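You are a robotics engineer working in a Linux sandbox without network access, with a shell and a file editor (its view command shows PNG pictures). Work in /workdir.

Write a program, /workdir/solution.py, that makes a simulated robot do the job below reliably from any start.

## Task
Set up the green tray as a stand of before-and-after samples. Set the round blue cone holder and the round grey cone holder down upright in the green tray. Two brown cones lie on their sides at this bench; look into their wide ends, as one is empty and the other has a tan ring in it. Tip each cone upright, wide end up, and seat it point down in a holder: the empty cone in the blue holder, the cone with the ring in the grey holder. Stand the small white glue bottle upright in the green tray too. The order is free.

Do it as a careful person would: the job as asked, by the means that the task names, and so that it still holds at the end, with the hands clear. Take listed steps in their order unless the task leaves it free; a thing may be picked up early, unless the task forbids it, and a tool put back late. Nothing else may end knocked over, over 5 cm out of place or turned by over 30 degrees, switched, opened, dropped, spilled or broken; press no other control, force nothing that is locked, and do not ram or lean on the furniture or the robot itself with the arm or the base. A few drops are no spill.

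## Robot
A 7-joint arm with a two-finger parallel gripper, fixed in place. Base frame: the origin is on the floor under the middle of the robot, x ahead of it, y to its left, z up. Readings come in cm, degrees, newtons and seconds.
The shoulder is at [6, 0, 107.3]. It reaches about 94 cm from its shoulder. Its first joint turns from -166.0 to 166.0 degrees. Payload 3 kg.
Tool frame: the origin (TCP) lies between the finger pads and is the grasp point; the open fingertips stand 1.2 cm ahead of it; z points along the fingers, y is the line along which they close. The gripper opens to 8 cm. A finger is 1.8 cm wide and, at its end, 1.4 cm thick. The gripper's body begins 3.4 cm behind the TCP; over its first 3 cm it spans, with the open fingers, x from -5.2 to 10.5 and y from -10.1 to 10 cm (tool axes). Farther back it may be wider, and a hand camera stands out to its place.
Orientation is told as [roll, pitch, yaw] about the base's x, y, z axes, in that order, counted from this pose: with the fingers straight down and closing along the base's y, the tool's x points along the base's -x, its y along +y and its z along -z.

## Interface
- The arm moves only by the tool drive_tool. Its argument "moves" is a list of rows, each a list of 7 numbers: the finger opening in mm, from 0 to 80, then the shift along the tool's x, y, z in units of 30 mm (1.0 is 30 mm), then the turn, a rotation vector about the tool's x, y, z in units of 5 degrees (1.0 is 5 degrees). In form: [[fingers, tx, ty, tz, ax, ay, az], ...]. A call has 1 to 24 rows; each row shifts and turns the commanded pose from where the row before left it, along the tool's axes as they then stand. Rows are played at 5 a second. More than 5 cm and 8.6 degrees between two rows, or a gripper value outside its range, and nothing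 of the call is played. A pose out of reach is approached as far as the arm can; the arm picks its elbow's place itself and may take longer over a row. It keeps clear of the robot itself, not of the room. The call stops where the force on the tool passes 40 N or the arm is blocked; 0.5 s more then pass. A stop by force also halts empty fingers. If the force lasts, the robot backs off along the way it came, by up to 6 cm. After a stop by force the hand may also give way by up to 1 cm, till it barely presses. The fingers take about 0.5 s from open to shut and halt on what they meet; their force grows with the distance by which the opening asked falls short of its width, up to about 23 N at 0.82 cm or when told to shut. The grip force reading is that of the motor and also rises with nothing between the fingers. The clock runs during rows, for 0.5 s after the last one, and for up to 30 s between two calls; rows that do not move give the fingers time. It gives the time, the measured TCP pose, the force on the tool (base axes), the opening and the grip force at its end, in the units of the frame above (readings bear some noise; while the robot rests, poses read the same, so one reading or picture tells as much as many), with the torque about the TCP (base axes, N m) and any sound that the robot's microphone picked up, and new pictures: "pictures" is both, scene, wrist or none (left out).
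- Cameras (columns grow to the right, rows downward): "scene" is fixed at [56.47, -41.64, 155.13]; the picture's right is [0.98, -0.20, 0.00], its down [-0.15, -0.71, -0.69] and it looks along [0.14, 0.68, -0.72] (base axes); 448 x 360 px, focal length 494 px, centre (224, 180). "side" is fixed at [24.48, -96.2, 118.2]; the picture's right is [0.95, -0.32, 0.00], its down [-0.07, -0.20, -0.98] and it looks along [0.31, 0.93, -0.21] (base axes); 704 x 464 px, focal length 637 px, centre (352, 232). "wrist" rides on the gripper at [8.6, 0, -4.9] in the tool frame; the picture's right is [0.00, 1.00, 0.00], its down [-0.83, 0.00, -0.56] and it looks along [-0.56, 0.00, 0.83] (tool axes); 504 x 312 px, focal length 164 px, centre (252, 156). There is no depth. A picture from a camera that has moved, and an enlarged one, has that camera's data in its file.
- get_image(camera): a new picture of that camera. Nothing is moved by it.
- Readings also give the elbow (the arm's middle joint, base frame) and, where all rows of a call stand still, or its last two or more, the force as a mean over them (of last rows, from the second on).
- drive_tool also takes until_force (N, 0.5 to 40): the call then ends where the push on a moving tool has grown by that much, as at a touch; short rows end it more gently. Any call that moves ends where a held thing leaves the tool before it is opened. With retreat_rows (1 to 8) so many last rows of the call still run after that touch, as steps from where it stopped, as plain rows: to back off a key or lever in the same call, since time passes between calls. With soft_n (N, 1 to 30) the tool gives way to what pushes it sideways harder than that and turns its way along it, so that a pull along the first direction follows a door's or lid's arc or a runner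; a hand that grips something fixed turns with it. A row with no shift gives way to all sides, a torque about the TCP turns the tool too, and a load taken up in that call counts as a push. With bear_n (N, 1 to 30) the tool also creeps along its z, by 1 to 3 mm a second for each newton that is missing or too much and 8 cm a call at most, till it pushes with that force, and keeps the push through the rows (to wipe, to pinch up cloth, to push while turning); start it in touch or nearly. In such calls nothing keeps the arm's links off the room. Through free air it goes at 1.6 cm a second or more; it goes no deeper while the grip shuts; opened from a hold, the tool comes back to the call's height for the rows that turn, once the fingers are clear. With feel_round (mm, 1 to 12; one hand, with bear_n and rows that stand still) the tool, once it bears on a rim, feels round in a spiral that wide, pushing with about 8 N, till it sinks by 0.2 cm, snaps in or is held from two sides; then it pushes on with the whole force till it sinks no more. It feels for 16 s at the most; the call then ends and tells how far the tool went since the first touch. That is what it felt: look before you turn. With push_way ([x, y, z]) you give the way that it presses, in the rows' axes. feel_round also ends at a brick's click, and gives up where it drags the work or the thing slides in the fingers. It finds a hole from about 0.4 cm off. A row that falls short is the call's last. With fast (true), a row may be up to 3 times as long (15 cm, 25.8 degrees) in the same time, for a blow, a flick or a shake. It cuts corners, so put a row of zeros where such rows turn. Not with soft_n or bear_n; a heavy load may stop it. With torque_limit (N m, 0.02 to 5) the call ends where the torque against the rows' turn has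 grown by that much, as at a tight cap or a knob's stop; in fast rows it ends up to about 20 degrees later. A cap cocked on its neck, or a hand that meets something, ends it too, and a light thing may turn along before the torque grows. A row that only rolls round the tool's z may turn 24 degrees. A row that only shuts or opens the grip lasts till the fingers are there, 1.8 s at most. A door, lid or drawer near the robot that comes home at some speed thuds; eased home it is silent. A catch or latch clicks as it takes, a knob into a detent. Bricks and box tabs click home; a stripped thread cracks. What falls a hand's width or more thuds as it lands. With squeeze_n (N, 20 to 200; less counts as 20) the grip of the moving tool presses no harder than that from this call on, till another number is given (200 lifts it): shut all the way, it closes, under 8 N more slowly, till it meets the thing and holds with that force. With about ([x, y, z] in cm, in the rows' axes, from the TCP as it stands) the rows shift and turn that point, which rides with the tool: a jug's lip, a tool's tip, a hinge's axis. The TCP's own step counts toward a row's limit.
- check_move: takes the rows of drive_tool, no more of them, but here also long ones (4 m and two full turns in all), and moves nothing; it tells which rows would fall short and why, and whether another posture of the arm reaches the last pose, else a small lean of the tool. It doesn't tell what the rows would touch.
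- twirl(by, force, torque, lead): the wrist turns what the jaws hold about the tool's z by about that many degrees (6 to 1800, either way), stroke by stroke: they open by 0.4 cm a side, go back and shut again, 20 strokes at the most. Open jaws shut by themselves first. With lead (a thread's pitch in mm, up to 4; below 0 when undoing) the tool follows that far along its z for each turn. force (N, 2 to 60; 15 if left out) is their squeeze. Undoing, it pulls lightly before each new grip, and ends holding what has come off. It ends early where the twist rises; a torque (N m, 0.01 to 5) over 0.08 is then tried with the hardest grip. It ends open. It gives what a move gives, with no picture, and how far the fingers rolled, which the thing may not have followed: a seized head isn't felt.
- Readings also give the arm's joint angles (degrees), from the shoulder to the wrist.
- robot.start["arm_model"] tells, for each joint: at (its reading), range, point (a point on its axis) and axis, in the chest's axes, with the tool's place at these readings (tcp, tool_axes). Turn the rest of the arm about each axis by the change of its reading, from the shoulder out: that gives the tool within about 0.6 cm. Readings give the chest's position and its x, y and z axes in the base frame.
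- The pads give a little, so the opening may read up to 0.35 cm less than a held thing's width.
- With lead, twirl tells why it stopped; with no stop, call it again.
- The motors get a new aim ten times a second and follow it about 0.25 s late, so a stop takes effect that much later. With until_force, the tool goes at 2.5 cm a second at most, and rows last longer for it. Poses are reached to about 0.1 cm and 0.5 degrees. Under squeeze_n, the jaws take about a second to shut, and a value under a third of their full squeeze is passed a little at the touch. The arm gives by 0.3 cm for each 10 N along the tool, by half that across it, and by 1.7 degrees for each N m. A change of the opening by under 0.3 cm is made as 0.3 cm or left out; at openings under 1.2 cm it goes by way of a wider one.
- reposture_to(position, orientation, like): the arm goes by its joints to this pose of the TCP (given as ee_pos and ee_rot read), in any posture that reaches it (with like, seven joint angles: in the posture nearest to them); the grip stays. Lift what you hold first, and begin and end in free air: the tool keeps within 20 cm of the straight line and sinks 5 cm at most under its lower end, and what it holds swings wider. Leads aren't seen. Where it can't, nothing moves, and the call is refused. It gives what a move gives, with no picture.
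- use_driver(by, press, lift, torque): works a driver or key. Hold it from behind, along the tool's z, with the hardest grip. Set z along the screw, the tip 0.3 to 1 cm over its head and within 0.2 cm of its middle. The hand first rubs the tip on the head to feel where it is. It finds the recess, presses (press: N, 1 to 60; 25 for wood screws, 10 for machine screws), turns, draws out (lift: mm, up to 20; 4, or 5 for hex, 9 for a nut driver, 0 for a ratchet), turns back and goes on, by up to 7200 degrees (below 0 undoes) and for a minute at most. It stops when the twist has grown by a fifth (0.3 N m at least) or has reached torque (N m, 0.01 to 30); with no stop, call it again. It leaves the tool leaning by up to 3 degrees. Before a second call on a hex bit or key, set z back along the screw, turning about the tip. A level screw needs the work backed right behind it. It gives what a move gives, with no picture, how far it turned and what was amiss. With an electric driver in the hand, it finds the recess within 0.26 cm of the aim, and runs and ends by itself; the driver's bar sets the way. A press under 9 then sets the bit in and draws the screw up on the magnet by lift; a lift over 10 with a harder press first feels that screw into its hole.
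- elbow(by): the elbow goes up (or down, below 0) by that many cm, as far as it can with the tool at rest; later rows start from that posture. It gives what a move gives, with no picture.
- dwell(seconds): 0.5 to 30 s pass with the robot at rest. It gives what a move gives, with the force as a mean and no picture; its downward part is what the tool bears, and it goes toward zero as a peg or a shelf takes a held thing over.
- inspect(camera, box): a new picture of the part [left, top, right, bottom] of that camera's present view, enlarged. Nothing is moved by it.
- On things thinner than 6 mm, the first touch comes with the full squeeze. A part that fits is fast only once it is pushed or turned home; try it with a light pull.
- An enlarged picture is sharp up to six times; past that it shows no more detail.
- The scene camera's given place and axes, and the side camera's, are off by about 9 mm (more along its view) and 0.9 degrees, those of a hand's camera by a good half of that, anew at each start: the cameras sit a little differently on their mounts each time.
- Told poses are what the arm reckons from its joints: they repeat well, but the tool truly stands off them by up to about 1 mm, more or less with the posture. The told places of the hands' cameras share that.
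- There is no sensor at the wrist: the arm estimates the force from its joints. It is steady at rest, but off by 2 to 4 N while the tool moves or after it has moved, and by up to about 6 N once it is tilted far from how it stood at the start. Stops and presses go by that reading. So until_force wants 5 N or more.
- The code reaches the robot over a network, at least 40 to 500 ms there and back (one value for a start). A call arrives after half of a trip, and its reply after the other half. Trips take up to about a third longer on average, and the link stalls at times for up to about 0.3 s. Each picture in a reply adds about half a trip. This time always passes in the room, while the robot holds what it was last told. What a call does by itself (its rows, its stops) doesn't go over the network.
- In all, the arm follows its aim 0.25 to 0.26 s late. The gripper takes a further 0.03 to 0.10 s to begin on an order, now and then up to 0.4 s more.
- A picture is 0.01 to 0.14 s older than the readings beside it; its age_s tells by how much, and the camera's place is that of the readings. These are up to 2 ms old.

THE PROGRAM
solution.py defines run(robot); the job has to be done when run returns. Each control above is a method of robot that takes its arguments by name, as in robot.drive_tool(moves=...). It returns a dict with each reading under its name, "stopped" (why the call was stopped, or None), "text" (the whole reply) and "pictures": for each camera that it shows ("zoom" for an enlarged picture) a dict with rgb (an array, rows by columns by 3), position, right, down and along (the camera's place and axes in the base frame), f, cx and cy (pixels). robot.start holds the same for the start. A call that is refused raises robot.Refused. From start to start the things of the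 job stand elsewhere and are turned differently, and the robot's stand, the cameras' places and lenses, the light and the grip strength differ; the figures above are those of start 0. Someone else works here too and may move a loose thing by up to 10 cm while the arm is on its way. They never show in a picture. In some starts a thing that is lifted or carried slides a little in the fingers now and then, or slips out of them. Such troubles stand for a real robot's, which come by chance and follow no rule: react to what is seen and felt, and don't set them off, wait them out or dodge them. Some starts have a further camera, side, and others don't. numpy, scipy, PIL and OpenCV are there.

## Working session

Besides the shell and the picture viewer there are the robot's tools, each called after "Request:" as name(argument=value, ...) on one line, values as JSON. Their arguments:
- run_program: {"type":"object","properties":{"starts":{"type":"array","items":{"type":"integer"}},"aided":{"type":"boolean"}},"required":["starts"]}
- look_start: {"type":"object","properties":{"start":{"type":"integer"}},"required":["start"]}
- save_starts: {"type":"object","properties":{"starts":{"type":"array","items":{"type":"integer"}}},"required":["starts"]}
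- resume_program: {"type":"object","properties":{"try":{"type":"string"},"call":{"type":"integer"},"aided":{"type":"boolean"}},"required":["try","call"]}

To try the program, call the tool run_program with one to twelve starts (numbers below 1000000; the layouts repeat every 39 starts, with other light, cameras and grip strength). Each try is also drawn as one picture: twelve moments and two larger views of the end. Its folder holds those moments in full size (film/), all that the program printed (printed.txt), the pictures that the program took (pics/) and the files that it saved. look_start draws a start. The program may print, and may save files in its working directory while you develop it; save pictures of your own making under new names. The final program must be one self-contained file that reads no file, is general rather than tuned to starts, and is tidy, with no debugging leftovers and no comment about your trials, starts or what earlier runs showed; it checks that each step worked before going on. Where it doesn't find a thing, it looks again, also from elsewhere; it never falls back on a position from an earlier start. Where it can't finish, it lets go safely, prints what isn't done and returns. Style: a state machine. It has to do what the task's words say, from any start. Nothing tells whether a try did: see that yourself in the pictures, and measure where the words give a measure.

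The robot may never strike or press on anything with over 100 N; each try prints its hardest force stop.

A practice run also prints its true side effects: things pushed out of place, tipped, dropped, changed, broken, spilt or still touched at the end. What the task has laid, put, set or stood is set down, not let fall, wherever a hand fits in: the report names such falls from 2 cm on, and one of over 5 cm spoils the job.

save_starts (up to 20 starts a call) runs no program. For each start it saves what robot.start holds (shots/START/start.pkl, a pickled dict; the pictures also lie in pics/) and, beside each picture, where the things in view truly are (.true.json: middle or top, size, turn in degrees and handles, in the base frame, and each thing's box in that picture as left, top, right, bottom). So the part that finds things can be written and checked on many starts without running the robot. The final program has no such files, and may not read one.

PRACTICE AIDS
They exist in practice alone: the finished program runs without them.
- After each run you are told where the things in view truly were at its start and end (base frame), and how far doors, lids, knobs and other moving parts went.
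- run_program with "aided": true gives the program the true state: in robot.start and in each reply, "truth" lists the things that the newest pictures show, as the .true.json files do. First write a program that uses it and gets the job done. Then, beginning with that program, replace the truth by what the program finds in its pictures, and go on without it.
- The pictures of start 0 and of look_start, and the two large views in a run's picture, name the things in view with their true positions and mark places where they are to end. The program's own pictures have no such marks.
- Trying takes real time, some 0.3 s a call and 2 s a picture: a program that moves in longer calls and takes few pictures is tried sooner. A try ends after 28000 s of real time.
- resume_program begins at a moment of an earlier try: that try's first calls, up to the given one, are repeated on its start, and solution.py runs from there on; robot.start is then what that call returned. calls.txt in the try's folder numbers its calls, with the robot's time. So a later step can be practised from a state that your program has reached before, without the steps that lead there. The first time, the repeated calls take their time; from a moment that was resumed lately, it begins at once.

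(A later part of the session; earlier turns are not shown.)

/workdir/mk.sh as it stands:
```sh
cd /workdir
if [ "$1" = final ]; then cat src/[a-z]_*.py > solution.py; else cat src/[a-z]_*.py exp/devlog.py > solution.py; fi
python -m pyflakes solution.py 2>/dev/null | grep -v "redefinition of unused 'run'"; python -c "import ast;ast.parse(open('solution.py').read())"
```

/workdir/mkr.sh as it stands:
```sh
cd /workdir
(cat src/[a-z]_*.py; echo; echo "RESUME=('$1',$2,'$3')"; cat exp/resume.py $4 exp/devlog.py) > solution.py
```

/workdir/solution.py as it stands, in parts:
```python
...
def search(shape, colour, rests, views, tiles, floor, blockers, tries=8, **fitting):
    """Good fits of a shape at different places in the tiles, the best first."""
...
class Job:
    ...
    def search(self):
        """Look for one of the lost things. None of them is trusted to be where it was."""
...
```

Request:
resume_program(try="063_start1034", call=127)

```text
start 1034: the program ran to its end; ended at 276 s after 13 calls; force stops 0; side effects: none; picture: runs/066_start1034/film.png
truly, at the start (base frame, cm): cone holder middle [40.8, 74.5, 77.6], turned 122.0 degrees; green packing tray top [13.0, 66.0, 75.4], turned 0.0 degrees; cone holder middle [33.0, 56.0, 77.6], turned 0.0 degrees; brown cone middle [45.2, 54.6, 76.8], turned 75.0 degrees; blue cone holder top [40.8, 74.5, 75.5], turned 122.0 degrees; finished cone middle [7.6, 58.7, 77.2], turned 175.0 degrees; grey cone holder top [33.0, 56.0, 75.5], turned 0.0 degrees; glue bottle middle [58.5, 72.0, 80.4], turned 111.0 degrees; green packing tray middle [13.0, 66.0, 77.5], turned 0.0 degrees; black backpack middle [-14.2, 74.6, 82.5], turned 0.0 degrees; backpack strap middle [-11.2, 48.6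, 67.6]; backpack strap middle [-19.7, 48.5, 64.6]; tied cable coil middle [4.0, 91.5, 75.8], turned -60.0 degrees
truly, at the end (base frame, cm): cone holder middle [12.9, 57.9, 78.0], turned 140.0 degrees; green packing tray top [13.0, 66.0, 75.4], turned 0.0 degrees; cone holder middle [12.9, 74.1, 78.0], turned 84.0 degrees; brown cone middle [12.9, 57.9, 80.8], turned 140.0 degrees; blue cone holder top [12.9, 57.9, 75.9], turned 140.0 degrees; finished cone middle [12.9, 74.1, 80.8], turned 144.0 degrees; grey cone holder top [12.9, 74.1, 75.9], turned 84.0 degrees; glue bottle middle [12.9, 66.1, 80.8], turned 143.0 degrees; green packing tray middle [13.0, 66.0, 77.5], turned 0.0 degrees; black backpack middle [-14.2, 74.6, 82.5], turned 0.0 degrees; tied cable coil middle [4.0, 91.5, 75.8], turned -60.0 degrees; marker pen middle [-2.5, 104.2, 115.4], turned -4.0 degrees; orange box middle [10.0, 105.7, 117.0], turned 6.0 degrees; blue label box middle [19.5, 106.5, 115.9], turned 6.0 degrees; marker pen middle [32.5, 103.8, 115.4], turned 3.0 degrees; drill feed lever middle [-35.3, 68.7, 111.5], turned to -0.0 degrees (shut 0.0, open 75.0)
truly, parts that move: drill feed lever turns from 0 (shut) to 75 (open) degrees: -0 at the start, -0 to -0 on the way, -0 at the end
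The stand of samples is set up.
```

```bash
cd /workdir && cut -c1-200 runs/066_start1034/dev.txt; bash mkr.sh 063_start1111 24 PLAN
```

```text
[('RLIMIT_AS', (-1, -1)), ('RLIMIT_CPU', (-1, -1)), ('RLIMIT_DATA', (-1, -1)), ('RLIMIT_RSS', (-1, -1))]
survey   -> PLAN     t=264 cpu=0.0 pic=0 M116/135 [-0.35  0.27 -0.58 -0.11 -0.25 -0.01] 2853
      green tray [12.91 65.98 77.5 ] 
      blue holder [12.81 57.72 78.  ] 
      grey holder [12.85 74.04 78.  ] 
      glue bottle [12.86 66.12 80.8 ] 
      empty cone [12.81 57.72 80.8 ] 
      ring cone [12.86 74.01 80.75] 
plan     -> REVIEW   t=264 cpu=0.2 pic=0 M116/135 
      check: would fall short: row 1, 2, 3, 4, 5, 6, 7 (row 1: joint 1 at its end (1 is at the shoulder); short by 2.1 cm and 4.0 degrees; another posture of the arm reaches the last pose)
      check: would fall short: row 1, 2, 3, 4, 5 (row 1: joint 1 at its end (1 is at the shoulder); short by 1.8 cm and 0.0 degrees; another posture of the arm reaches the last pose)
      check: would fall short: row 1, 2, 3, 4 (row 1: joint 1 at its end (1 is at the shoulder); short by 2.5 cm and 0.0 degrees; another posture of the arm reaches the last pose)
      travel FAILED r62.8 a84 z107.0 tilt0 to0 from r51.1 a84 z95.0 tilt32 to-4
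      check: would fall short: row 1, 2, 3, 4, 5, 6, 7 (row 1: joint 1 at its end (1 is at the shoulder); short by 2.1 cm and 4.0 degrees; another posture of the arm reaches the last pose)
      check: would fall short: row 1, 2, 3, 4, 5 (row 1: joint 1 at its end (1 is at the shoulder); short by 1.8 cm and 0.0 degrees; another posture of the arm reaches the last pose)
      check: would fall short: row 1, 2, 3, 4 (row 1: joint 1 at its end (1 is at the shoulder); short by 2.5 cm and 0.0 degrees; another posture of the arm reaches the last pose)
      travel FAILED r62.8 a84 z107.0 tilt0 to0 from r51.1 a84 z95.0 tilt32 to-4
      UNTWIST [ 82.  14.   2. 100.  -1.  66.   0.]
review   -> PLAN     t=275 cpu=0.6 pic=2 M128/135 [-0.35  0.27 -0.58 -0.11 -0.25 -0.01] 2853
      green tray [12.92 65.96 77.5 ] 
      blue holder [12.81 57.72 78.  ] 
      grey holder [12.85 74.04 78.  ] 
      glue bottle [12.95 66.06 80.8 ] 
      empty cone [12.75 57.77 80.77] 
      ring cone [12.81 74.04 80.73] 
plan     -> LEAVE    t=275 cpu=0.0 pic=2 M128/135 
leave    -> None     t=275 cpu=0.0 pic=2 M128/135 
```

View /workdir/runs/066_start1034/film.png

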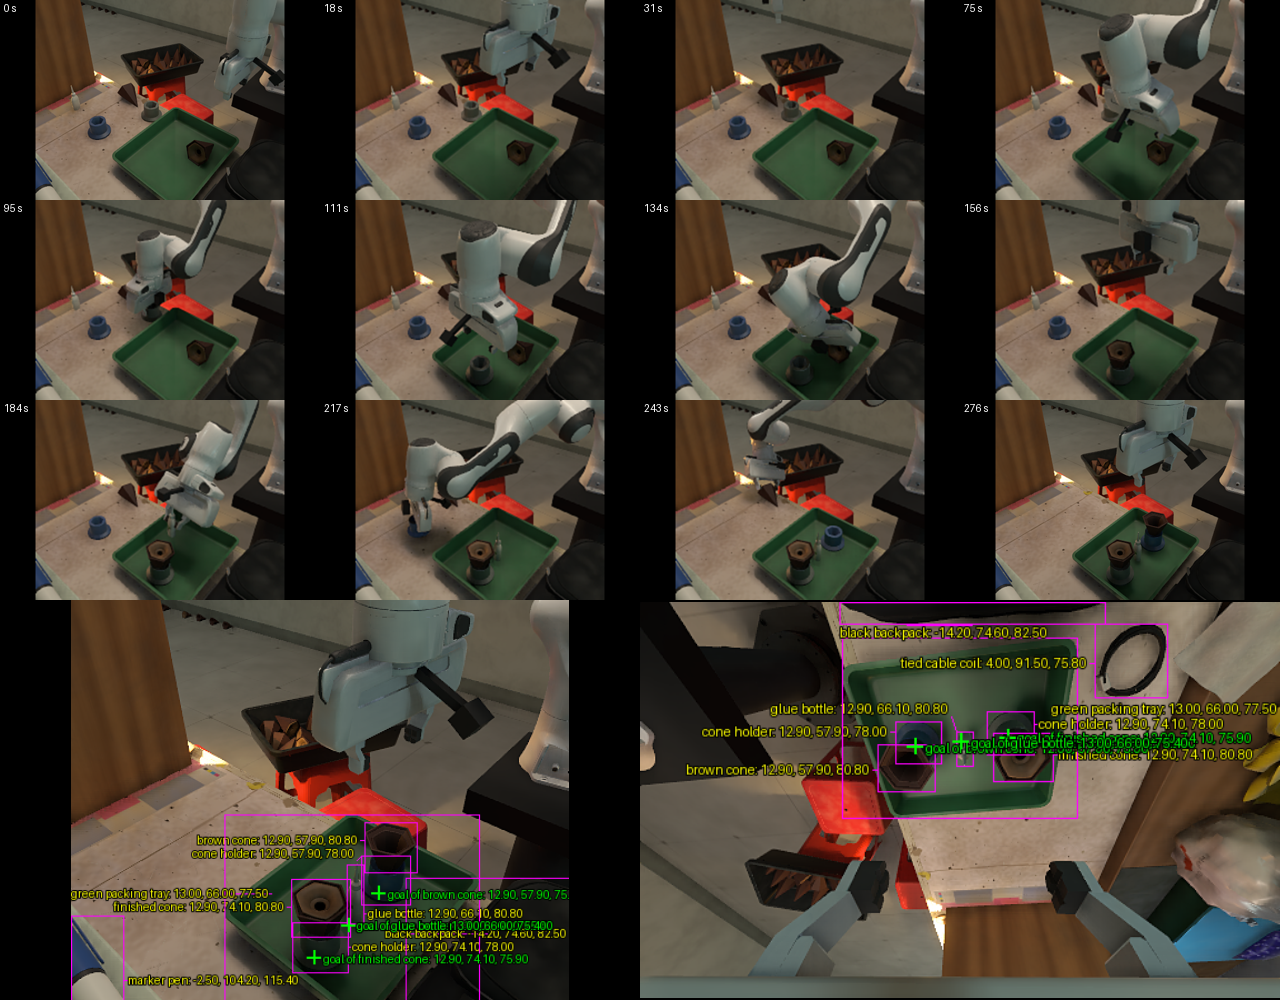

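Request:
resume_program(try="063_start1111", call=89)

```text
start 1111: the program ran to its end; ended at 336 s after 98 calls; force stops 0; side effects: none; picture: runs/067_start1111/film.png
truly, at the start (base frame, cm): cone holder middle [46.9, 73.2, 77.6], turned -88.0 degrees; green packing tray top [13.0, 71.0, 75.4], turned 0.0 degrees; cone holder middle [33.0, 61.0, 77.6], turned 0.0 degrees; brown cone middle [45.2, 59.6, 76.8], turned 75.0 degrees; blue cone holder top [46.9, 73.2, 75.5], turned -88.0 degrees; finished cone middle [7.6, 63.7, 77.2], turned 175.0 degrees; grey cone holder top [33.0, 61.0, 75.5], turned 0.0 degrees; glue bottle middle [58.2, 71.7, 80.4], turned -161.0 degrees; green packing tray middle [13.0, 71.0, 77.5], turned 0.0 degrees
truly, at the end (base frame, cm): cone holder middle [12.9, 63.1, 78.0], turned -68.0 degrees; green packing tray top [13.0, 71.0, 75.4], turned 0.0 degrees; cone holder middle [12.6, 78.9, 78.0], turned -38.0 degrees; brown cone middle [12.9, 63.1, 80.8], turned -128.0 degrees; blue cone holder top [12.9, 63.1, 75.9], turned -68.0 degrees; finished cone middle [12.6, 78.9, 80.8], turned -158.0 degrees; grey cone holder top [12.6, 78.9, 75.9], turned -38.0 degrees; glue bottle middle [12.9, 71.0, 80.8], turned -102.0 degrees; green packing tray middle [13.0, 71.0, 77.5], turned 0.0 degrees; black backpack middle [-14.2, 79.6, 82.5], turned 0.0 degrees; tied cable coil middle [4.0, 96.5, 75.8], turned -60.0 degrees; orange box middle [10.0, 110.7, 117.0], turned 6.0 degrees; marker pen middle [-2.5, 109.2, 115.4], turned -4.0 degrees; blue label box middle [19.5, 111.5, 115.9], turned 6.0 degrees; marker pen middle [32.5, 108.8, 115.4], turned 3.0 degrees
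truly, parts that move: drill feed lever turns from 0 (shut) to 75 (open) degrees: -0 at the start, -0 to -0 on the way, -0 at the end
The blue holder slipped out of the fingers.
The stand of samples is set up.
```

```bash
cd /workdir && bash v/show.sh runs/067_start1111/dev.txt 170 | head -40; bash mk.sh final; rm -rf /tmp/src_068; cp -r src /tmp/src_068; cat src/a_geometry.py src/b_vision.py
```

```text
[('RLIMIT_AS', (-1, -1)), ('RLIMIT_CPU', (-1, -1)), ('RLIMIT_DATA', (-1, -1)), ('RLIMIT_RSS', (-1, -1))]
survey -> PLAN pic=0 M121/141 [-0.52 -0.17 -0.56 -0.53 -0.64 0.32] 2668
 green tray [12.98 70.97 77.5 ] 
 blue holder [46.98 73.15 77.6 ] 
 grey holder [12.89 78.81 78. ] 
 glue bottle [58.37 71.65 80.4 ] 
 empty cone [45.27 59.61 76.75] 
plan -> APPROACH pic=0 M140/151 blue holder final=1 | r83.8 a61 z78.9 tilt24 to-31 | r64.1 a79 z79.3 tilt24 to-120
 travel FAILED r80.0 a62 z88.9 tilt24 to-33 from r72.9 a78 z91.2 tilt62 to59
 UNTWIST [88. 24. -4. 86. 2. 70. -1.]
 STOP stopped in row 6: the held thing left the tool; the commanded pose is now the measured one [-1.4, 1.0, -0.1]
 travel FAILED r64.1 a79 z80.8 tilt24 to-120 from r80.5 a64 z86.0 tilt24 to-46
carry -> PLAN pic=3 M143/151
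plan -> SEARCH pic=3 M143/151 blue holder final=1 | r83.7 a61 z78.9 tilt24 to-31 | r64.1 a79 z79.3 tilt24 to-120
search -> PLAN pic=5
plan -> APPROACH pic=5 M158/158 glue bottle final=1 | r88.6 a54 z79.3 tilt40 to-28 | r71.1 a84 z79.7 tilt40 to0
 slid 0.32 0.4
carry -> PLACE pic=9 M160/159
place -> PLAN pic=10 M160/159
plan -> APPROACH pic=10 M160/159 blue holder final=1 | r85.0 a62 z78.9 tilt24 to-10 | r63.1 a84 z79.3 tilt24 to0
carry -> PLACE pic=14 M160/159
place -> PLAN pic=15 M160/159
plan -> APPROACH pic=15 M160/159 empty cone final=1 | r72.3 a53 z79.4 tilt45 to90 | r63.2 a83 z85.9 tilt32 to89
 slid 1.16 6.4
carry -> PLACE pic=20 M160/159
place -> PLAN pic=21 M160/159
plan -> REVIEW pic=21 M160/159 
review -> PLAN pic=23
plan -> LEAVE pic=23 M160/159 
leave -> None pic=23 M160/159 
"""Set up the green tray as a stand of before-and-after samples.

The hand camera finds the tray, the holders, the cones and the glue bottle by fitting
their known shapes to its pictures. A planner then picks, for one thing at a time, a grip
and a place that the arm can reach without touching anything else. A holder that stands out
of reach is first drawn nearer with the point of its cone, and such a bottle is fetched by
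its nozzle. A state machine carries each step out, checks it by touch and by sight, and plans
anew from what it sees.

Lengths are in cm, angles in degrees, and poses are 4 x 4 matrices in the base frame.
"""
import copy
import itertools
from collections import Counter
from dataclasses import dataclass, replace
from enum import Enum
from functools import cache, cached_property, reduce

import cv2
import numpy as np
from scipy import ndimage
from scipy.optimize import least_squares
from scipy.spatial import ConvexHull, KDTree
from scipy.spatial.transform import Rotation

BENCH_Z = 75.0
TRAY_FLOOR = 0.4                        # thickness of the tray's floor
TRAY_INNER = np.array([11.3, 13.8])     # half sides of the tray's floor
TRAY_OUTER = np.array([13.0, 15.5])     # half sides of the tray's rim
TRAY_HEIGHT = 5.0
HOLDER_HEIGHT = 5.2
BOTTLE_FOOT = 1.3                       # about how far the edge of the bottle's foot is from its axis
BAG_HEIGHT = 16.0
CONE_LENGTH = 9.9
CONE_SLOPE = 19.0                       # between a cone's axis and its flats
CONE_SEAT = 0.45                        # height of a seated cone's point over the holder's foot
PAD_MIDDLE = 0.28                       # the pads' middle lies this far ahead of the TCP
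FULL_OPENING = 8.0
HOVER = 11.0                            # the hand comes in and leaves this far along its fingers
HORIZON = 3.0                           # clearances beyond this count as ample
UP = np.array([0.0, 0.0, 1.0])


def remembered(method):
    """Keeps a method's results in its object's memory, so that they are freed along with the object."""
    def look_up(self, *arguments):
        results = self.memory.setdefault(method.__name__, {})
        if arguments not in results:
            results[arguments] = method(self, *arguments)
        return results[arguments]

    return look_up


# ---------------------------------------------------------------- poses

def shift(x=0.0, y=0.0, z=0.0):
    """Translations; the arguments may be arrays."""
    xyz = np.stack(np.broadcast_arrays(x, y, z), -1)
    pose = np.tile(np.eye(4), xyz.shape[:-1] + (1, 1))
    pose[..., :3, 3] = xyz
    return pose


def twist(rotvec):
    """Rotations by vectors in degrees."""
    rotvec = np.asarray(rotvec, float)
    pose = shift(np.zeros(rotvec.shape[:-1]))
    matrix = Rotation.from_rotvec(rotvec.reshape(-1, 3), degrees=True).as_matrix()
    pose[..., :3, :3] = matrix.reshape(rotvec.shape[:-1] + (3, 3))
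    return pose


def turn(axis, angle):
    """Rotations about the axis 'x', 'y' or 'z'; the angle may be an array."""
    return twist(np.multiply.outer(angle, np.eye(3)["xyz".index(axis)]))


def inverse(pose):
    return np.linalg.inv(pose)


def apply(pose, points):
    """Points (P, 3) moved by one pose or by a stack of poses."""
    return points @ np.swapaxes(pose[..., :3, :3], -1, -2) + pose[..., None, :3, 3]


def unit(vectors):
    return vectors / np.maximum(np.linalg.norm(vectors, axis=-1, keepdims=True), 1e-9)


def dot(a, b):
    return np.sum(a * b, -1)


def heading(vector):
    return np.degrees(np.arctan2(vector[..., 1], vector[..., 0]))


def wrap(angle, middle=0.0):
    return (angle - middle + 180.0) % 360.0 - 180.0 + middle


def lean(pose):
    """Angle between a pose's z axis and the vertical."""
    return np.degrees(np.arccos(np.clip(pose[..., 2, 2], -1.0, 1.0)))


def difference(a, b):
    """Distance and angle between two poses."""
    angle = np.degrees(Rotation.from_matrix(a[:3, :3].T @ b[:3, :3]).magnitude())
    return np.linalg.norm(a[:3, 3] - b[:3, 3]), angle


def grid(*axes):
    """All combinations of the given values, as one array for each axis."""
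    return [a.ravel() for a in np.meshgrid(*axes, indexing="ij")]


FINGERS_DOWN = turn("y", 180.0)


# ---------------------------------------------------------------- shapes

def oval(half_x, z, half_y=None, corners=24):
    angle = np.linspace(0.0, 2 * np.pi, corners, endpoint=False)
    return np.column_stack([half_x * np.cos(angle), (half_y or half_x) * np.sin(angle),
                            np.full(corners, z)])


def box(xs, ys, zs):
    return np.column_stack(grid(xs, ys, zs)).astype(float)


def rounded_rectangle(half, radius, z):
    points = oval(radius, z) @ turn("z", 7.5)[:3, :3]
    points[:, :2] += np.sign(points[:, :2]) * (half - radius)
    return points


def thinned(points, spacing):
    """One of the points for each cell of the given spacing."""
    return points[np.unique((points / spacing).round(), axis=0, return_index=True)[1]]


def surface_points(triangles, spacing):
    """Points spread over triangles."""
    points = []
    for a, b, c in triangles:
        count = int(2 * max(np.linalg.norm(b - a), np.linalg.norm(c - a)) / spacing) + 2
        u, v = grid(*[np.linspace(0.0, 1.0, count)] * 2)
        points.append((a + np.outer(u, b - a) + np.outer(v, c - a))[u + v < 1.001])
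    return thinned(np.vstack([np.vstack(triangles)] + points), spacing)


class Shape:
    """A union of convex parts, each given by its corners.

    The parts give the outline in a picture. Creases are level loops that show as edges from
    above. Solids, where given, stand in for the parts when clearances are worked out.
    """
    CELL = 0.25

    def __init__(self, parts, creases=(), solids=None):
        self.parts, self.creases = parts, creases
        self.solids = solids or parts
        self.corners = np.vstack(parts)
        self.middle = (self.corners.min(0) + self.corners.max(0)) / 2
        self.radius = np.linalg.norm(self.corners - self.middle, axis=1).max()
        self.origin = self.corners.min(0) - HORIZON

    @cached_property
    def points(self):
        return surface_points([t for s in self.solids for t in s[ConvexHull(s).simplices]], 0.8)

    @cached_property
    def planes(self):
        return [np.unique(ConvexHull(s).equations.round(4), axis=0).astype(np.float32) for s in self.solids]

    @cached_property
    def field(self):
        """The distance from the shape on a grid round it, erring low near edges."""
        x, y, z = np.ix_(*[np.arange(low, high + HORIZON + self.CELL, self.CELL, dtype=np.float32)
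                           for low, high in zip(self.origin, self.corners.max(0))])
        field = np.float32(HORIZON)
        for planes in self.planes:
            heights = (a * x + b * y + (c * z + d) for a, b, c, d in planes)
            field = np.minimum(field, reduce(np.maximum, heights))
        return field

    def gaps(self, poses, points):
        """The least distance from the shape, at each pose, to any of the points."""
        to_cells = (shift(*(0.5 - self.origin / self.CELL))
                    @ np.diag([1 / self.CELL] * 3 + [1.0]) @ inverse(poses)).astype(np.float32)
        points = np.column_stack([points, np.ones(len(points))]).astype(np.float32).T
        last = np.array(self.field.shape, np.float32)[:, None] - 1
        gaps = np.full(len(poses), HORIZON)
        for first in range(0, len(poses) if points.size else 0, 64):
            cells = np.clip(to_cells[first:first + 64, :3] @ points, 0, last).astype(np.int32)
            gaps[first:first + 64] = self.field[cells[:, 0], cells[:, 1], cells[:, 2]].min(1)
        return gaps

    def hides(self, pose, eye, points, margin=0.2):
        """Whether the shape stands between an eye and each point."""
        local = apply(inverse(pose), np.vstack([eye, points]))
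        hidden = np.zeros(len(points), bool)
        for planes in self.planes:
            slope = (local[1:] - local[0]) @ planes[:, :3].T + 1e-9
            crossing = (margin - planes[:, :3] @ local[0] - planes[:, 3]) / slope
            enters = np.where(slope < 0, crossing, 0.0).max(1, initial=0.0)
            hidden |= enters < np.where(slope > 0, crossing, 1.0).min(1, initial=1.0)
        return hidden

    def middle_at(self, pose):
        return apply(pose, self.middle[None])[0]

    def lowest(self, poses):
        return reduce(np.minimum, (poses[..., 2, :3] @ corner for corner in self.corners)) + poses[..., 2, 3]


def solid(*corner_sets):
    return np.vstack(corner_sets)


def tray_walls():
    walls = []
    for (along, across), side in itertools.product([(0, 1), (1, 0)], (-1, 1)):
        low = box([side * TRAY_INNER[across]], [-TRAY_INNER[along], TRAY_INNER[along]], [TRAY_FLOOR])
        high = box(side * (TRAY_OUTER[across] - np.array([0.0, 0.9])),
                   [-TRAY_OUTER[along], TRAY_OUTER[along]], [TRAY_HEIGHT])
        walls.append(solid(low, high)[:, [across, along, 2]])
    return walls


TRAY = Shape([solid(rounded_rectangle(TRAY_INNER + 0.4, 1.6, 0.0),
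                    rounded_rectangle(TRAY_OUTER, 2.0, TRAY_HEIGHT - 0.3),
                    rounded_rectangle(TRAY_OUTER, 2.0, TRAY_HEIGHT))], solids=tray_walls())
TRAY_WITH_RIM = Shape(TRAY.parts, creases=[rounded_rectangle(TRAY_OUTER - 0.72, 1.28, TRAY_HEIGHT)])
HOLDER = Shape([solid(oval(4.0, 0.0), oval(4.0, 0.65), oval(2.85, 1.1)),
                solid(oval(2.85, 1.1), oval(2.77, HOLDER_HEIGHT))],
               creases=[oval(2.15, HOLDER_HEIGHT, corners=6), oval(2.75, HOLDER_HEIGHT)])
CONE = Shape([solid(oval(0.17, 0.0, corners=6), oval(4.05, CONE_LENGTH, corners=6))])
BOTTLE = Shape([solid(oval(1.55, 0.0, 1.0), oval(1.7, 0.2, 1.15), oval(1.7, 4.4, 1.15),
                      oval(1.45, 5.4, 1.0), oval(0.65, 6.25, 0.6)),
                solid(oval(0.77, 6.3), oval(0.77, 7.2), oval(0.38, 7.5)),
                solid(oval(0.38, 7.5, corners=12), oval(0.12, 10.8, corners=12))])


def fingertip(opening, side):
    ys = side * (opening / 2 + np.array([0.0, 1.4]))
    return solid(box([-0.9, 0.9], ys, [-0.65, 0.9]), box([-0.6, 0.6], ys, [1.2]))


def finger_shank(opening, side):
    return solid(box([-0.9, 0.9], side * (opening / 2 + np.array([0.6, 1.5])), [-0.65]),
                 box([-1.05, 1.05], side * (opening / 2 + np.array([0.9, 2.65])), [-2.3, -3.4]))


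def fingers(opening):
    return [part(opening, side) for part in (fingertip, finger_shank) for side in (-1, 1)]


HAND_BODY = Shape([
    solid(box([-1.9, 1.9], [-9.7, 9.7], [-3.4]), box([-2.3, 2.3], [-10.3, 10.3], [-4.6]),
          box([-3.1, 3.1], [-10.1, 10.1], [-10.8])),                                      # palm
    box([-5.3, -2.0], [-1.7, 1.7], [-4.2, -8.2]),                                         # counterweight
    box([7.4, 11.2], [-1.4, 1.4], [-4.6, -8.2]),                                          # camera
    solid(box([2.5], [-0.6, 0.6], [-8.6, -9.9]), box([8.5], [-0.6, 0.6], [-6.4, -7.7])),  # its rod
    solid(oval(4.6, -10.5, corners=12), oval(4.6, -15.5, corners=12),
          box([-2.8, 2.8], [-9.3], [-10.5, -15.5])),                                      # last link
    solid(oval(4.6, -15.5, corners=12), oval(4.6, -29.0, corners=12))])                   # last joint
HAND = Shape(HAND_BODY.parts + fingers(FULL_OPENING))
HAND_ON_ITS_WAY_IN = Shape([solid(part, part - HOVER * UP) for part in HAND.parts])


# ---------------------------------------------------------------- pictures

# A colour has one or more shades: log brightness, log red over green and log blue over green,
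# and then the spreads of these.
GREEN = ((3.8, -0.5, -0.41, 0.9, 0.19, 0.17),)
BLUE = ((3.9, -0.2, 0.27, 0.6, 0.17, 0.14),         # on the bench
        (3.5, -0.46, 0.32, 0.55, 0.17, 0.15))       # and in the tray's shade
GREY = ((4.05, 0.0, -0.11, 0.5, 0.12, 0.12), (3.55, -0.14, -0.11, 0.45, 0.14, 0.13))
WHITE = ((4.9, 0.08, -0.13, 0.55, 0.14, 0.13), (4.55, -0.06, -0.09, 0.45, 0.13, 0.12))
WOOD = ((4.1, 0.42, -0.57, 0.7, 0.12, 0.11),)
BLACK = ((2.7, -0.03, -0.05, 0.65, 0.2, 0.22),)
BROWN = ((3.5, 0.34, -0.2, 0.6, 0.19, 0.2),         # a cone's outside,
         (2.5, 0.45, -0.24, 0.6, 0.27, 0.22),       # its inside
         (3.9, 0.25, -0.36, 0.45, 0.12, 0.1))       # and the ring
BARE_BENCH = np.array([4.87, 0.145, -0.11])     # in the light that these colours hold for
BENCH_AND_FLOOR = np.array([4.65, 0.08, -0.1])
BORDER_COLOURS = {TRAY: GREEN, CONE: BROWN}     # these tell a thing's outline from its inner edges
TINT_GAIN = 2.5                                 # edges in tint are far less noisy than in brightness


@cache
def hand_in_view(opening):
    return Shape(HAND_BODY.parts[:1] + fingers(opening))


class View:
    """A picture and its camera. A hand camera's picture also knows where the hand is."""

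    def __init__(self, picture, mount=None, opening=FULL_OPENING):
        self.rgb = picture["rgb"]
        self.size = np.array(self.rgb.shape[1::-1])
        self.f = picture["f"]
        self.centre = np.array([picture["cx"], picture["cy"]]) - 0.5
        self.told = shift(*picture["position"])
        axes = np.column_stack([picture[name] for name in ("right", "down", "along")])
        self.told[:3, :3] = Rotation.from_matrix(axes).as_matrix()
        self.camera = self.told
        self.tool = None if mount is None else self.told @ inverse(mount)
        self.blockers = [] if mount is None else [(hand_in_view(round(opening, 1)), self.tool)]
        smooth = cv2.GaussianBlur(np.sqrt(self.rgb.astype(np.float32) + 8.0), (0, 0), 0.8)
        grey = smooth.mean(-1, keepdims=True)
        self.contrast = grey + TINT_GAIN * (smooth - grey)
        self.grain = 0.03 + np.median(np.linalg.norm(np.diff(self.contrast, axis=1), axis=-1))
        red, green, blue = np.moveaxis(np.log(np.maximum(smooth ** 2 - 6.0, 1.0)), -1, 0)
        self.colours = np.dstack([(red + green + blue) / 3, red - green, blue - green])
        self.memory = {}

    def project(self, points):
        """Pixels of points; those behind the camera land far outside the picture."""
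        local = (points - self.camera[:3, 3]) @ self.camera[:3, :3]
        return self.centre + self.f * local[..., :2] / np.maximum(local[..., 2:], 0.5)

    def scale(self, points):
        """Pixels for each cm at points."""
        return self.f / np.maximum((points - self.camera[:3, 3]) @ self.camera[:3, 2], 0.5)

    def frames(self, pixels):
        return np.all((pixels > 2) & (pixels < self.size - 3), -1)

    def cells(self, pixels):
        """Rows and columns of the nearest pixels."""
        column, row = np.moveaxis(np.clip(pixels + 0.5, 0, self.size - 1).astype(int), -1, 0)
        return row, column

    def shows(self, points, blockers=()):
        """Whether points are in the picture and not behind the hand or the blockers."""
        shown = self.frames(self.project(points))
        for shape, pose in [*self.blockers, *blockers]:
            shown[shown] = ~shape.hides(pose, self.camera[:3, 3], points[shown])
        return shown

    def colours_at(self, points, blockers=()):
        """The colours of those points that show."""
        return self.colours[self.cells(self.project(points[self.shows(points, blockers)]))]

    def rough_cast(self):
        """The colour cast, going by the brighter half of the picture, which is mostly bench and floor."""
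        brightness = self.colours[..., 0]
        return np.median(self.colours[brightness >= np.median(brightness)], axis=0) - BENCH_AND_FLOOR

    def take_off(self, cast):
        self.colours = self.colours - np.float32(cast)
        self.memory.clear()

    @remembered
    def colour_map(self, colour):
        """How near each pixel comes to a colour, from 0 to 1."""
        offs = [(self.colours - shade[:3]) / shade[3:] for shade in np.float32(colour)]
        return np.exp(-np.min([dot(off, off) for off in offs], 0) ** 2 / 16)

    def likeness(self, colour, points):
        return self.colour_map(colour)[self.cells(self.project(points))]

    @remembered
    def edge_map(self, slack):
        """How clear an edge lies within some pixels, from 0 to 255, for each of eight directions across it."""
        gx = cv2.Sobel(self.contrast, -1, 1, 0, scale=0.125)
        gy = cv2.Sobel(self.contrast, -1, 0, 1, scale=0.125)
        strength = np.sqrt(dot(gx, gx) + dot(gy, gy)) + 1e-6
        clarity = 255 * strength ** 2 / (strength ** 2 + (2.5 * self.grain) ** 2)
        maps = []
        for angle in np.arange(8) * np.pi / 8:
            across = np.linalg.norm(gx * np.cos(angle) + gy * np.sin(angle), axis=-1) / strength
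            maps.append(cv2.dilate((clarity * across ** 8).astype(np.uint8), np.ones((2 * slack + 1,) * 2)))
        return np.array(maps)


def mean_likeness(views, colour, points, blockers=None):
    """The likeness over the views that show each point, and the number of those views."""
    shown = np.array([view.frames(view.project(points)) if blockers is None else view.shows(points, blockers)
                      for view in views])
    likeness = np.array([view.likeness(colour, points) for view in views])
    return (likeness * shown).sum(0) / np.maximum(shown.sum(0), 1), shown.sum(0)


# ---------------------------------------------------------------- fitting shapes to pictures

QUARTER_TURN = np.array([[0.0, -1.0], [1.0, 0.0]])


def loop_samples(corners, pixels, spacing):
    """Evenly spaced points along a closed loop, with their outward normals in the picture."""
    sides = np.roll(pixels, -1, 0) - pixels
    ends = np.concatenate([[0.0], np.cumsum(np.linalg.norm(sides, axis=1))])
    count = int(np.clip(ends[-1] / spacing, 6, 240))
    where = np.interp((np.arange(count) + 0.5) * ends[-1] / count, ends, np.arange(len(ends)))
    side = np.minimum(where.astype(int), len(sides) - 1)
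    points = corners[side] + (where - side)[:, None] * (np.roll(corners, -1, 0) - corners)[side]
    return points, unit(sides[side] @ QUARTER_TURN)


def outline(view, shape, pose, spacing=4.0):
    """Points of a shape (in its own frame) that show as edges, and their normals in the picture."""
    hulls = []
    for part in shape.parts:
        pixels = view.project(apply(pose, part)).astype(np.float32)
        order = cv2.convexHull(pixels, returnPoints=False).ravel()
        hulls.append((part[order], pixels[order]))
    found = []
    for corners, pixels in hulls:
        points, normals = loop_samples(corners, pixels, spacing)
        outer = np.ones(len(points), bool)
        beside = view.project(apply(pose, points)) + normals
        for _, other in hulls:
            if other is not pixels:
                outward = (np.roll(other, -1, 0) - other) @ QUARTER_TURN
                outer &= np.any(beside @ outward.T > dot(other, outward), axis=1)
        found.append((points[outer], normals[outer]))
    for loop in shape.creases:
        if unit(view.camera[:3, 3] - apply(pose, loop).mean(0)) @ pose[:3, 2] > 0.25:
            found.append(loop_samples(loop, view.project(apply(pose, loop)), spacing))
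    return tuple(np.vstack(column) for column in zip(*found))


class Edges:
    """The outline of a shape in a picture, and the sharpest edge within a span across it."""

    def __init__(self, view, shape, pose, span, blockers=()):
        points, normals = outline(view, shape, pose)
        shown = view.shows(apply(pose, points), blockers)
        self.view, self.points, self.normals, self.share = view, points[shown], normals[shown], shown.mean()
        self.pixels = view.project(apply(pose, self.points))
        self.clear = np.zeros(len(self.points), bool)
        if shown.any():
            self.scale = view.scale(apply(pose, self.points).mean(0))
            self.snap(int(np.clip(span * self.scale, 3, 24)), BORDER_COLOURS.get(shape))

    def snap(self, half, colour):
        steps = np.arange(-half - 2, half + 3)
        across = self.pixels[:, None] + steps[:, None] * self.normals[:, None]
        tangents = (self.normals @ QUARTER_TURN)[:, None]
        profile = sum(cv2.remap(self.view.contrast, (across + k * tangents).astype(np.float32), None,
                                cv2.INTER_LINEAR) for k in (-1.5, 0.0, 1.5)) / 3
        slope = np.linalg.norm(profile[:, 2:] - profile[:, :-2], axis=-1) / 2
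        left, middle, right = slope[:, :-2], slope[:, 1:-1], slope[:, 2:]
        peak = (middle >= left) & (middle >= right) & self.view.frames(across[:, 2:-2])
        merit = peak * np.sqrt(middle) * np.exp(-0.8 * (steps[2:-2] / half) ** 2)
        if colour:
            likeness = self.view.colour_map(colour)[self.view.cells(across)]
            merit *= 0.2 + np.maximum(likeness[:, :-4] - likeness[:, 4:], 0.0)
        best = np.arange(len(merit)), merit.argmax(1)
        left, middle, right = left[best], middle[best], right[best]
        fraction = np.clip(0.5 * (right - left) / np.maximum(2 * middle - left - right, 1e-6), -0.5, 0.5)
        self.pixels = self.pixels + (steps[2:-2][best[1]] + fraction)[:, None] * self.normals
        self.clear = peak[best] & (middle > 1.5 * self.view.grain)

    def misses(self, pose):
        """How many pixels the outline at a pose lies off the clear edges."""
        return dot(self.view.project(apply(pose, self.points)) - self.pixels, self.normals)[self.clear]

    def hits(self, pose):
        return np.sum(np.abs(self.misses(pose)) < max(1.0, 0.1 * self.scale)) if self.clear.any() else 0


def small_motion(values):
    """The pose for a shift (3 values) and a rotation vector (3 values)."""
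    return shift(*values[:3]) @ twist(values[3:])


# How freely a fitted thing may shift and turn, along and about the axes of its pivot.
ON_BENCH = np.array([3.0, 3.0, 0.0, 0.0, 0.0, 30.0])
IN_FINGERS = {CONE: np.array([1.0, 0.1, 1.0, 2.0, 15.0, 2.0]),
              HOLDER: np.array([1.0, 0.1, 1.0, 0.0, 0.0, 0.0]),
              BOTTLE: np.array([1.0, 0.1, 1.0, 0.0, 2.0, 0.0])}
IN_PLACE = np.array([0.15, 0.15, 0.0, 0.0, 0.0, 2.0])
IN_SEAT = np.array([0.3, 0.3, 0.1, 1.0, 1.0, 15.0])
ASKEW = {"freedom": np.array([1.5, 1.5, 1.0, 12.0, 12.0, 20.0]), "spans": (1.5, 1.0, 0.5, 0.25)}
CAMERA_PLAY = np.array([0.5, 0.5, 1.0, 0.6, 0.6, 0.6])


def best_values(misses, values, tolerance):
    """Values near zero that make the misses small. Misses well over the tolerance count little."""
    def residuals(values):
        off = misses(values) / tolerance
        return np.concatenate([tolerance * np.sign(off) * np.sqrt(np.log1p(off ** 2)), 2.0 * values])

    return least_squares(residuals, values, max_nfev=8).x


@dataclass
class Fit:
    pose: np.ndarray
    support: float          # share of the shown outline that lies on an edge
    share: float            # how much of the outline the best picture shows
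    count: int              # of the outline's points that show, in all pictures


def refine(shape, pose, views, blockers=(), freedom=ON_BENCH, pivot=None, spans=(0.8, 0.5, 0.25)):
    """Move a shape, as far as its freedom about the pivot allows, till it fits the pictures."""
    if pivot is None:
        pivot = shift(*shape.middle_at(pose))
    start, axes = inverse(pivot) @ pose, np.diag(freedom)[freedom > 0]
    amounts = np.zeros(len(axes))

    def moved(values):
        return pivot @ small_motion(values @ axes) @ start

    def misses(values):
        there = moved(values)
        return np.concatenate([e.misses(there) for e in edges])

    for span in spans:
        edges = [Edges(view, shape, moved(amounts), span, blockers) for view in views]
        amounts = best_values(misses, amounts, max(0.7, 3 * span))
    pose, count = moved(amounts), sum(len(e.points) for e in edges)
    return Fit(pose, sum(e.hits(pose) for e in edges) / max(count, 1), max(e.share for e in edges), count)


def socket_turn(pose, view, blockers):
    """How far a holder is turned from a pose, going by the directions of the edges round its
    six-sided socket. It is nil if they don't show clearly."""
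    ticks = np.arange(-2.5, 2.55, 0.1)
    local = box(ticks, ticks, [HOLDER_HEIGHT])
    points = apply(pose, local)
    pixels = view.project(points).astype(np.float32).reshape(len(ticks), -1, 2)
    gx, gy = np.gradient(cv2.remap(view.contrast, pixels, None, cv2.INTER_CUBIC), axis=(0, 1))
    slopes = np.sqrt(((gx + 1j * gy) ** 2).sum(-1)).ravel()
    places = local[:, 0] + 1j * local[:, 1]
    on_rim = (np.abs(np.abs(places) - 1.95) < 0.35) & (np.abs(np.cos(np.angle(slopes * places.conj()))) > 0.8)
    votes = (np.abs(slopes) * np.exp(6j * np.angle(slopes)))[on_rim & view.shows(points, blockers)]
    from_above = unit(view.camera[:3, 3] - points.mean(0)) @ pose[:3, 2] > 0.35
    clear = from_above and len(votes) > 200 and abs(votes.sum()) > 0.35 * np.abs(votes).sum()
    return np.angle(-votes.sum(), deg=True) / 6 if clear else 0.0


def calibrate(views, things, error, spans):
    """Fit the hand camera's offset on its mount and the things' places to several pictures at once."""
    values = np.concatenate([error / CAMERA_PLAY, np.zeros(3 * len(things))])

    def placed(values):
        offset = small_motion(values[:6] * CAMERA_PLAY)
        for view in views:
            view.camera = view.told @ offset
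        return [(shape, shift(x, y) @ shift(*pose[:3, 3]) @ turn("z", 10 * spin) @ shift(*-pose[:3, 3]) @ pose)
                for (shape, pose), (x, y, spin) in zip(things, values[6:].reshape(-1, 3))]

    def misses(values):
        now = placed(values)
        return np.concatenate([e.misses(now[k][1]) for k, e in edges])

    for span in spans:
        now = placed(values)
        edges = [(k, Edges(view, *thing, span, now[:k] + now[k + 1:]))
                 for k, thing in enumerate(now) for view in views]
        values = best_values(misses, values, max(0.6, 2 * span))
    return values[:6] * CAMERA_PLAY, [pose for _, pose in placed(values)]
```

```bash
cd /workdir && bash mk.sh final && python - <<'E'
import ast,re,collections
s=open('solution.py').read(); t=ast.parse(s)
print('lines',s.count('\n'),'longest',max(map(len,s.split('\n'))))
words=collections.Counter(re.findall(r'[A-Za-z_]\w*',s))
defs=set()
for n in ast.walk(t):
    if isinstance(n,(ast.FunctionDef,ast.ClassDef)): defs.add(n.name)
    if isinstance(n,ast.Name) and isinstance(n.ctx,ast.Store): defs.add(n.id)
    if isinstance(n,ast.Attribute) and isinstance(n.ctx,ast.Store): defs.add(n.attr)
    if isinstance(n,ast.alias): defs.add(n.asname or n.name)
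print('once only:',[d for d in defs if words[d]<2])
for f in ast.walk(t):
    if isinstance(f,ast.FunctionDef):
        st={n.id for n in ast.walk(f) if isinstance(n,ast.Name) and isinstance(n.ctx,ast.Store)}|{a.arg for a in f.args.args}
        ld={n.id for n in ast.walk(f) if isinstance(n,ast.Name) and isinstance(n.ctx,ast.Load)}
        if st-ld-{'_','self'}: print(f.name,st-ld-{'_'})
print([l for l in s.split('\n') if re.search(r'truth|open\(|pickle|debug|trial|TODO|print\(',l)])
E
```

```text
lines 1969 longest 114
once only: ['grasp', 'identify', 'carry', 'survey', 'review', 'approach']
['                print(f"The robot refused a call: {refusal}")', '            print(f"The {name} is not to be found.")', '        print(f"The {name} slipped out of the fingers.")', '        print("Not in place: " + ", ".join(undone) if undone else "The stand of samples is set up.")']
```

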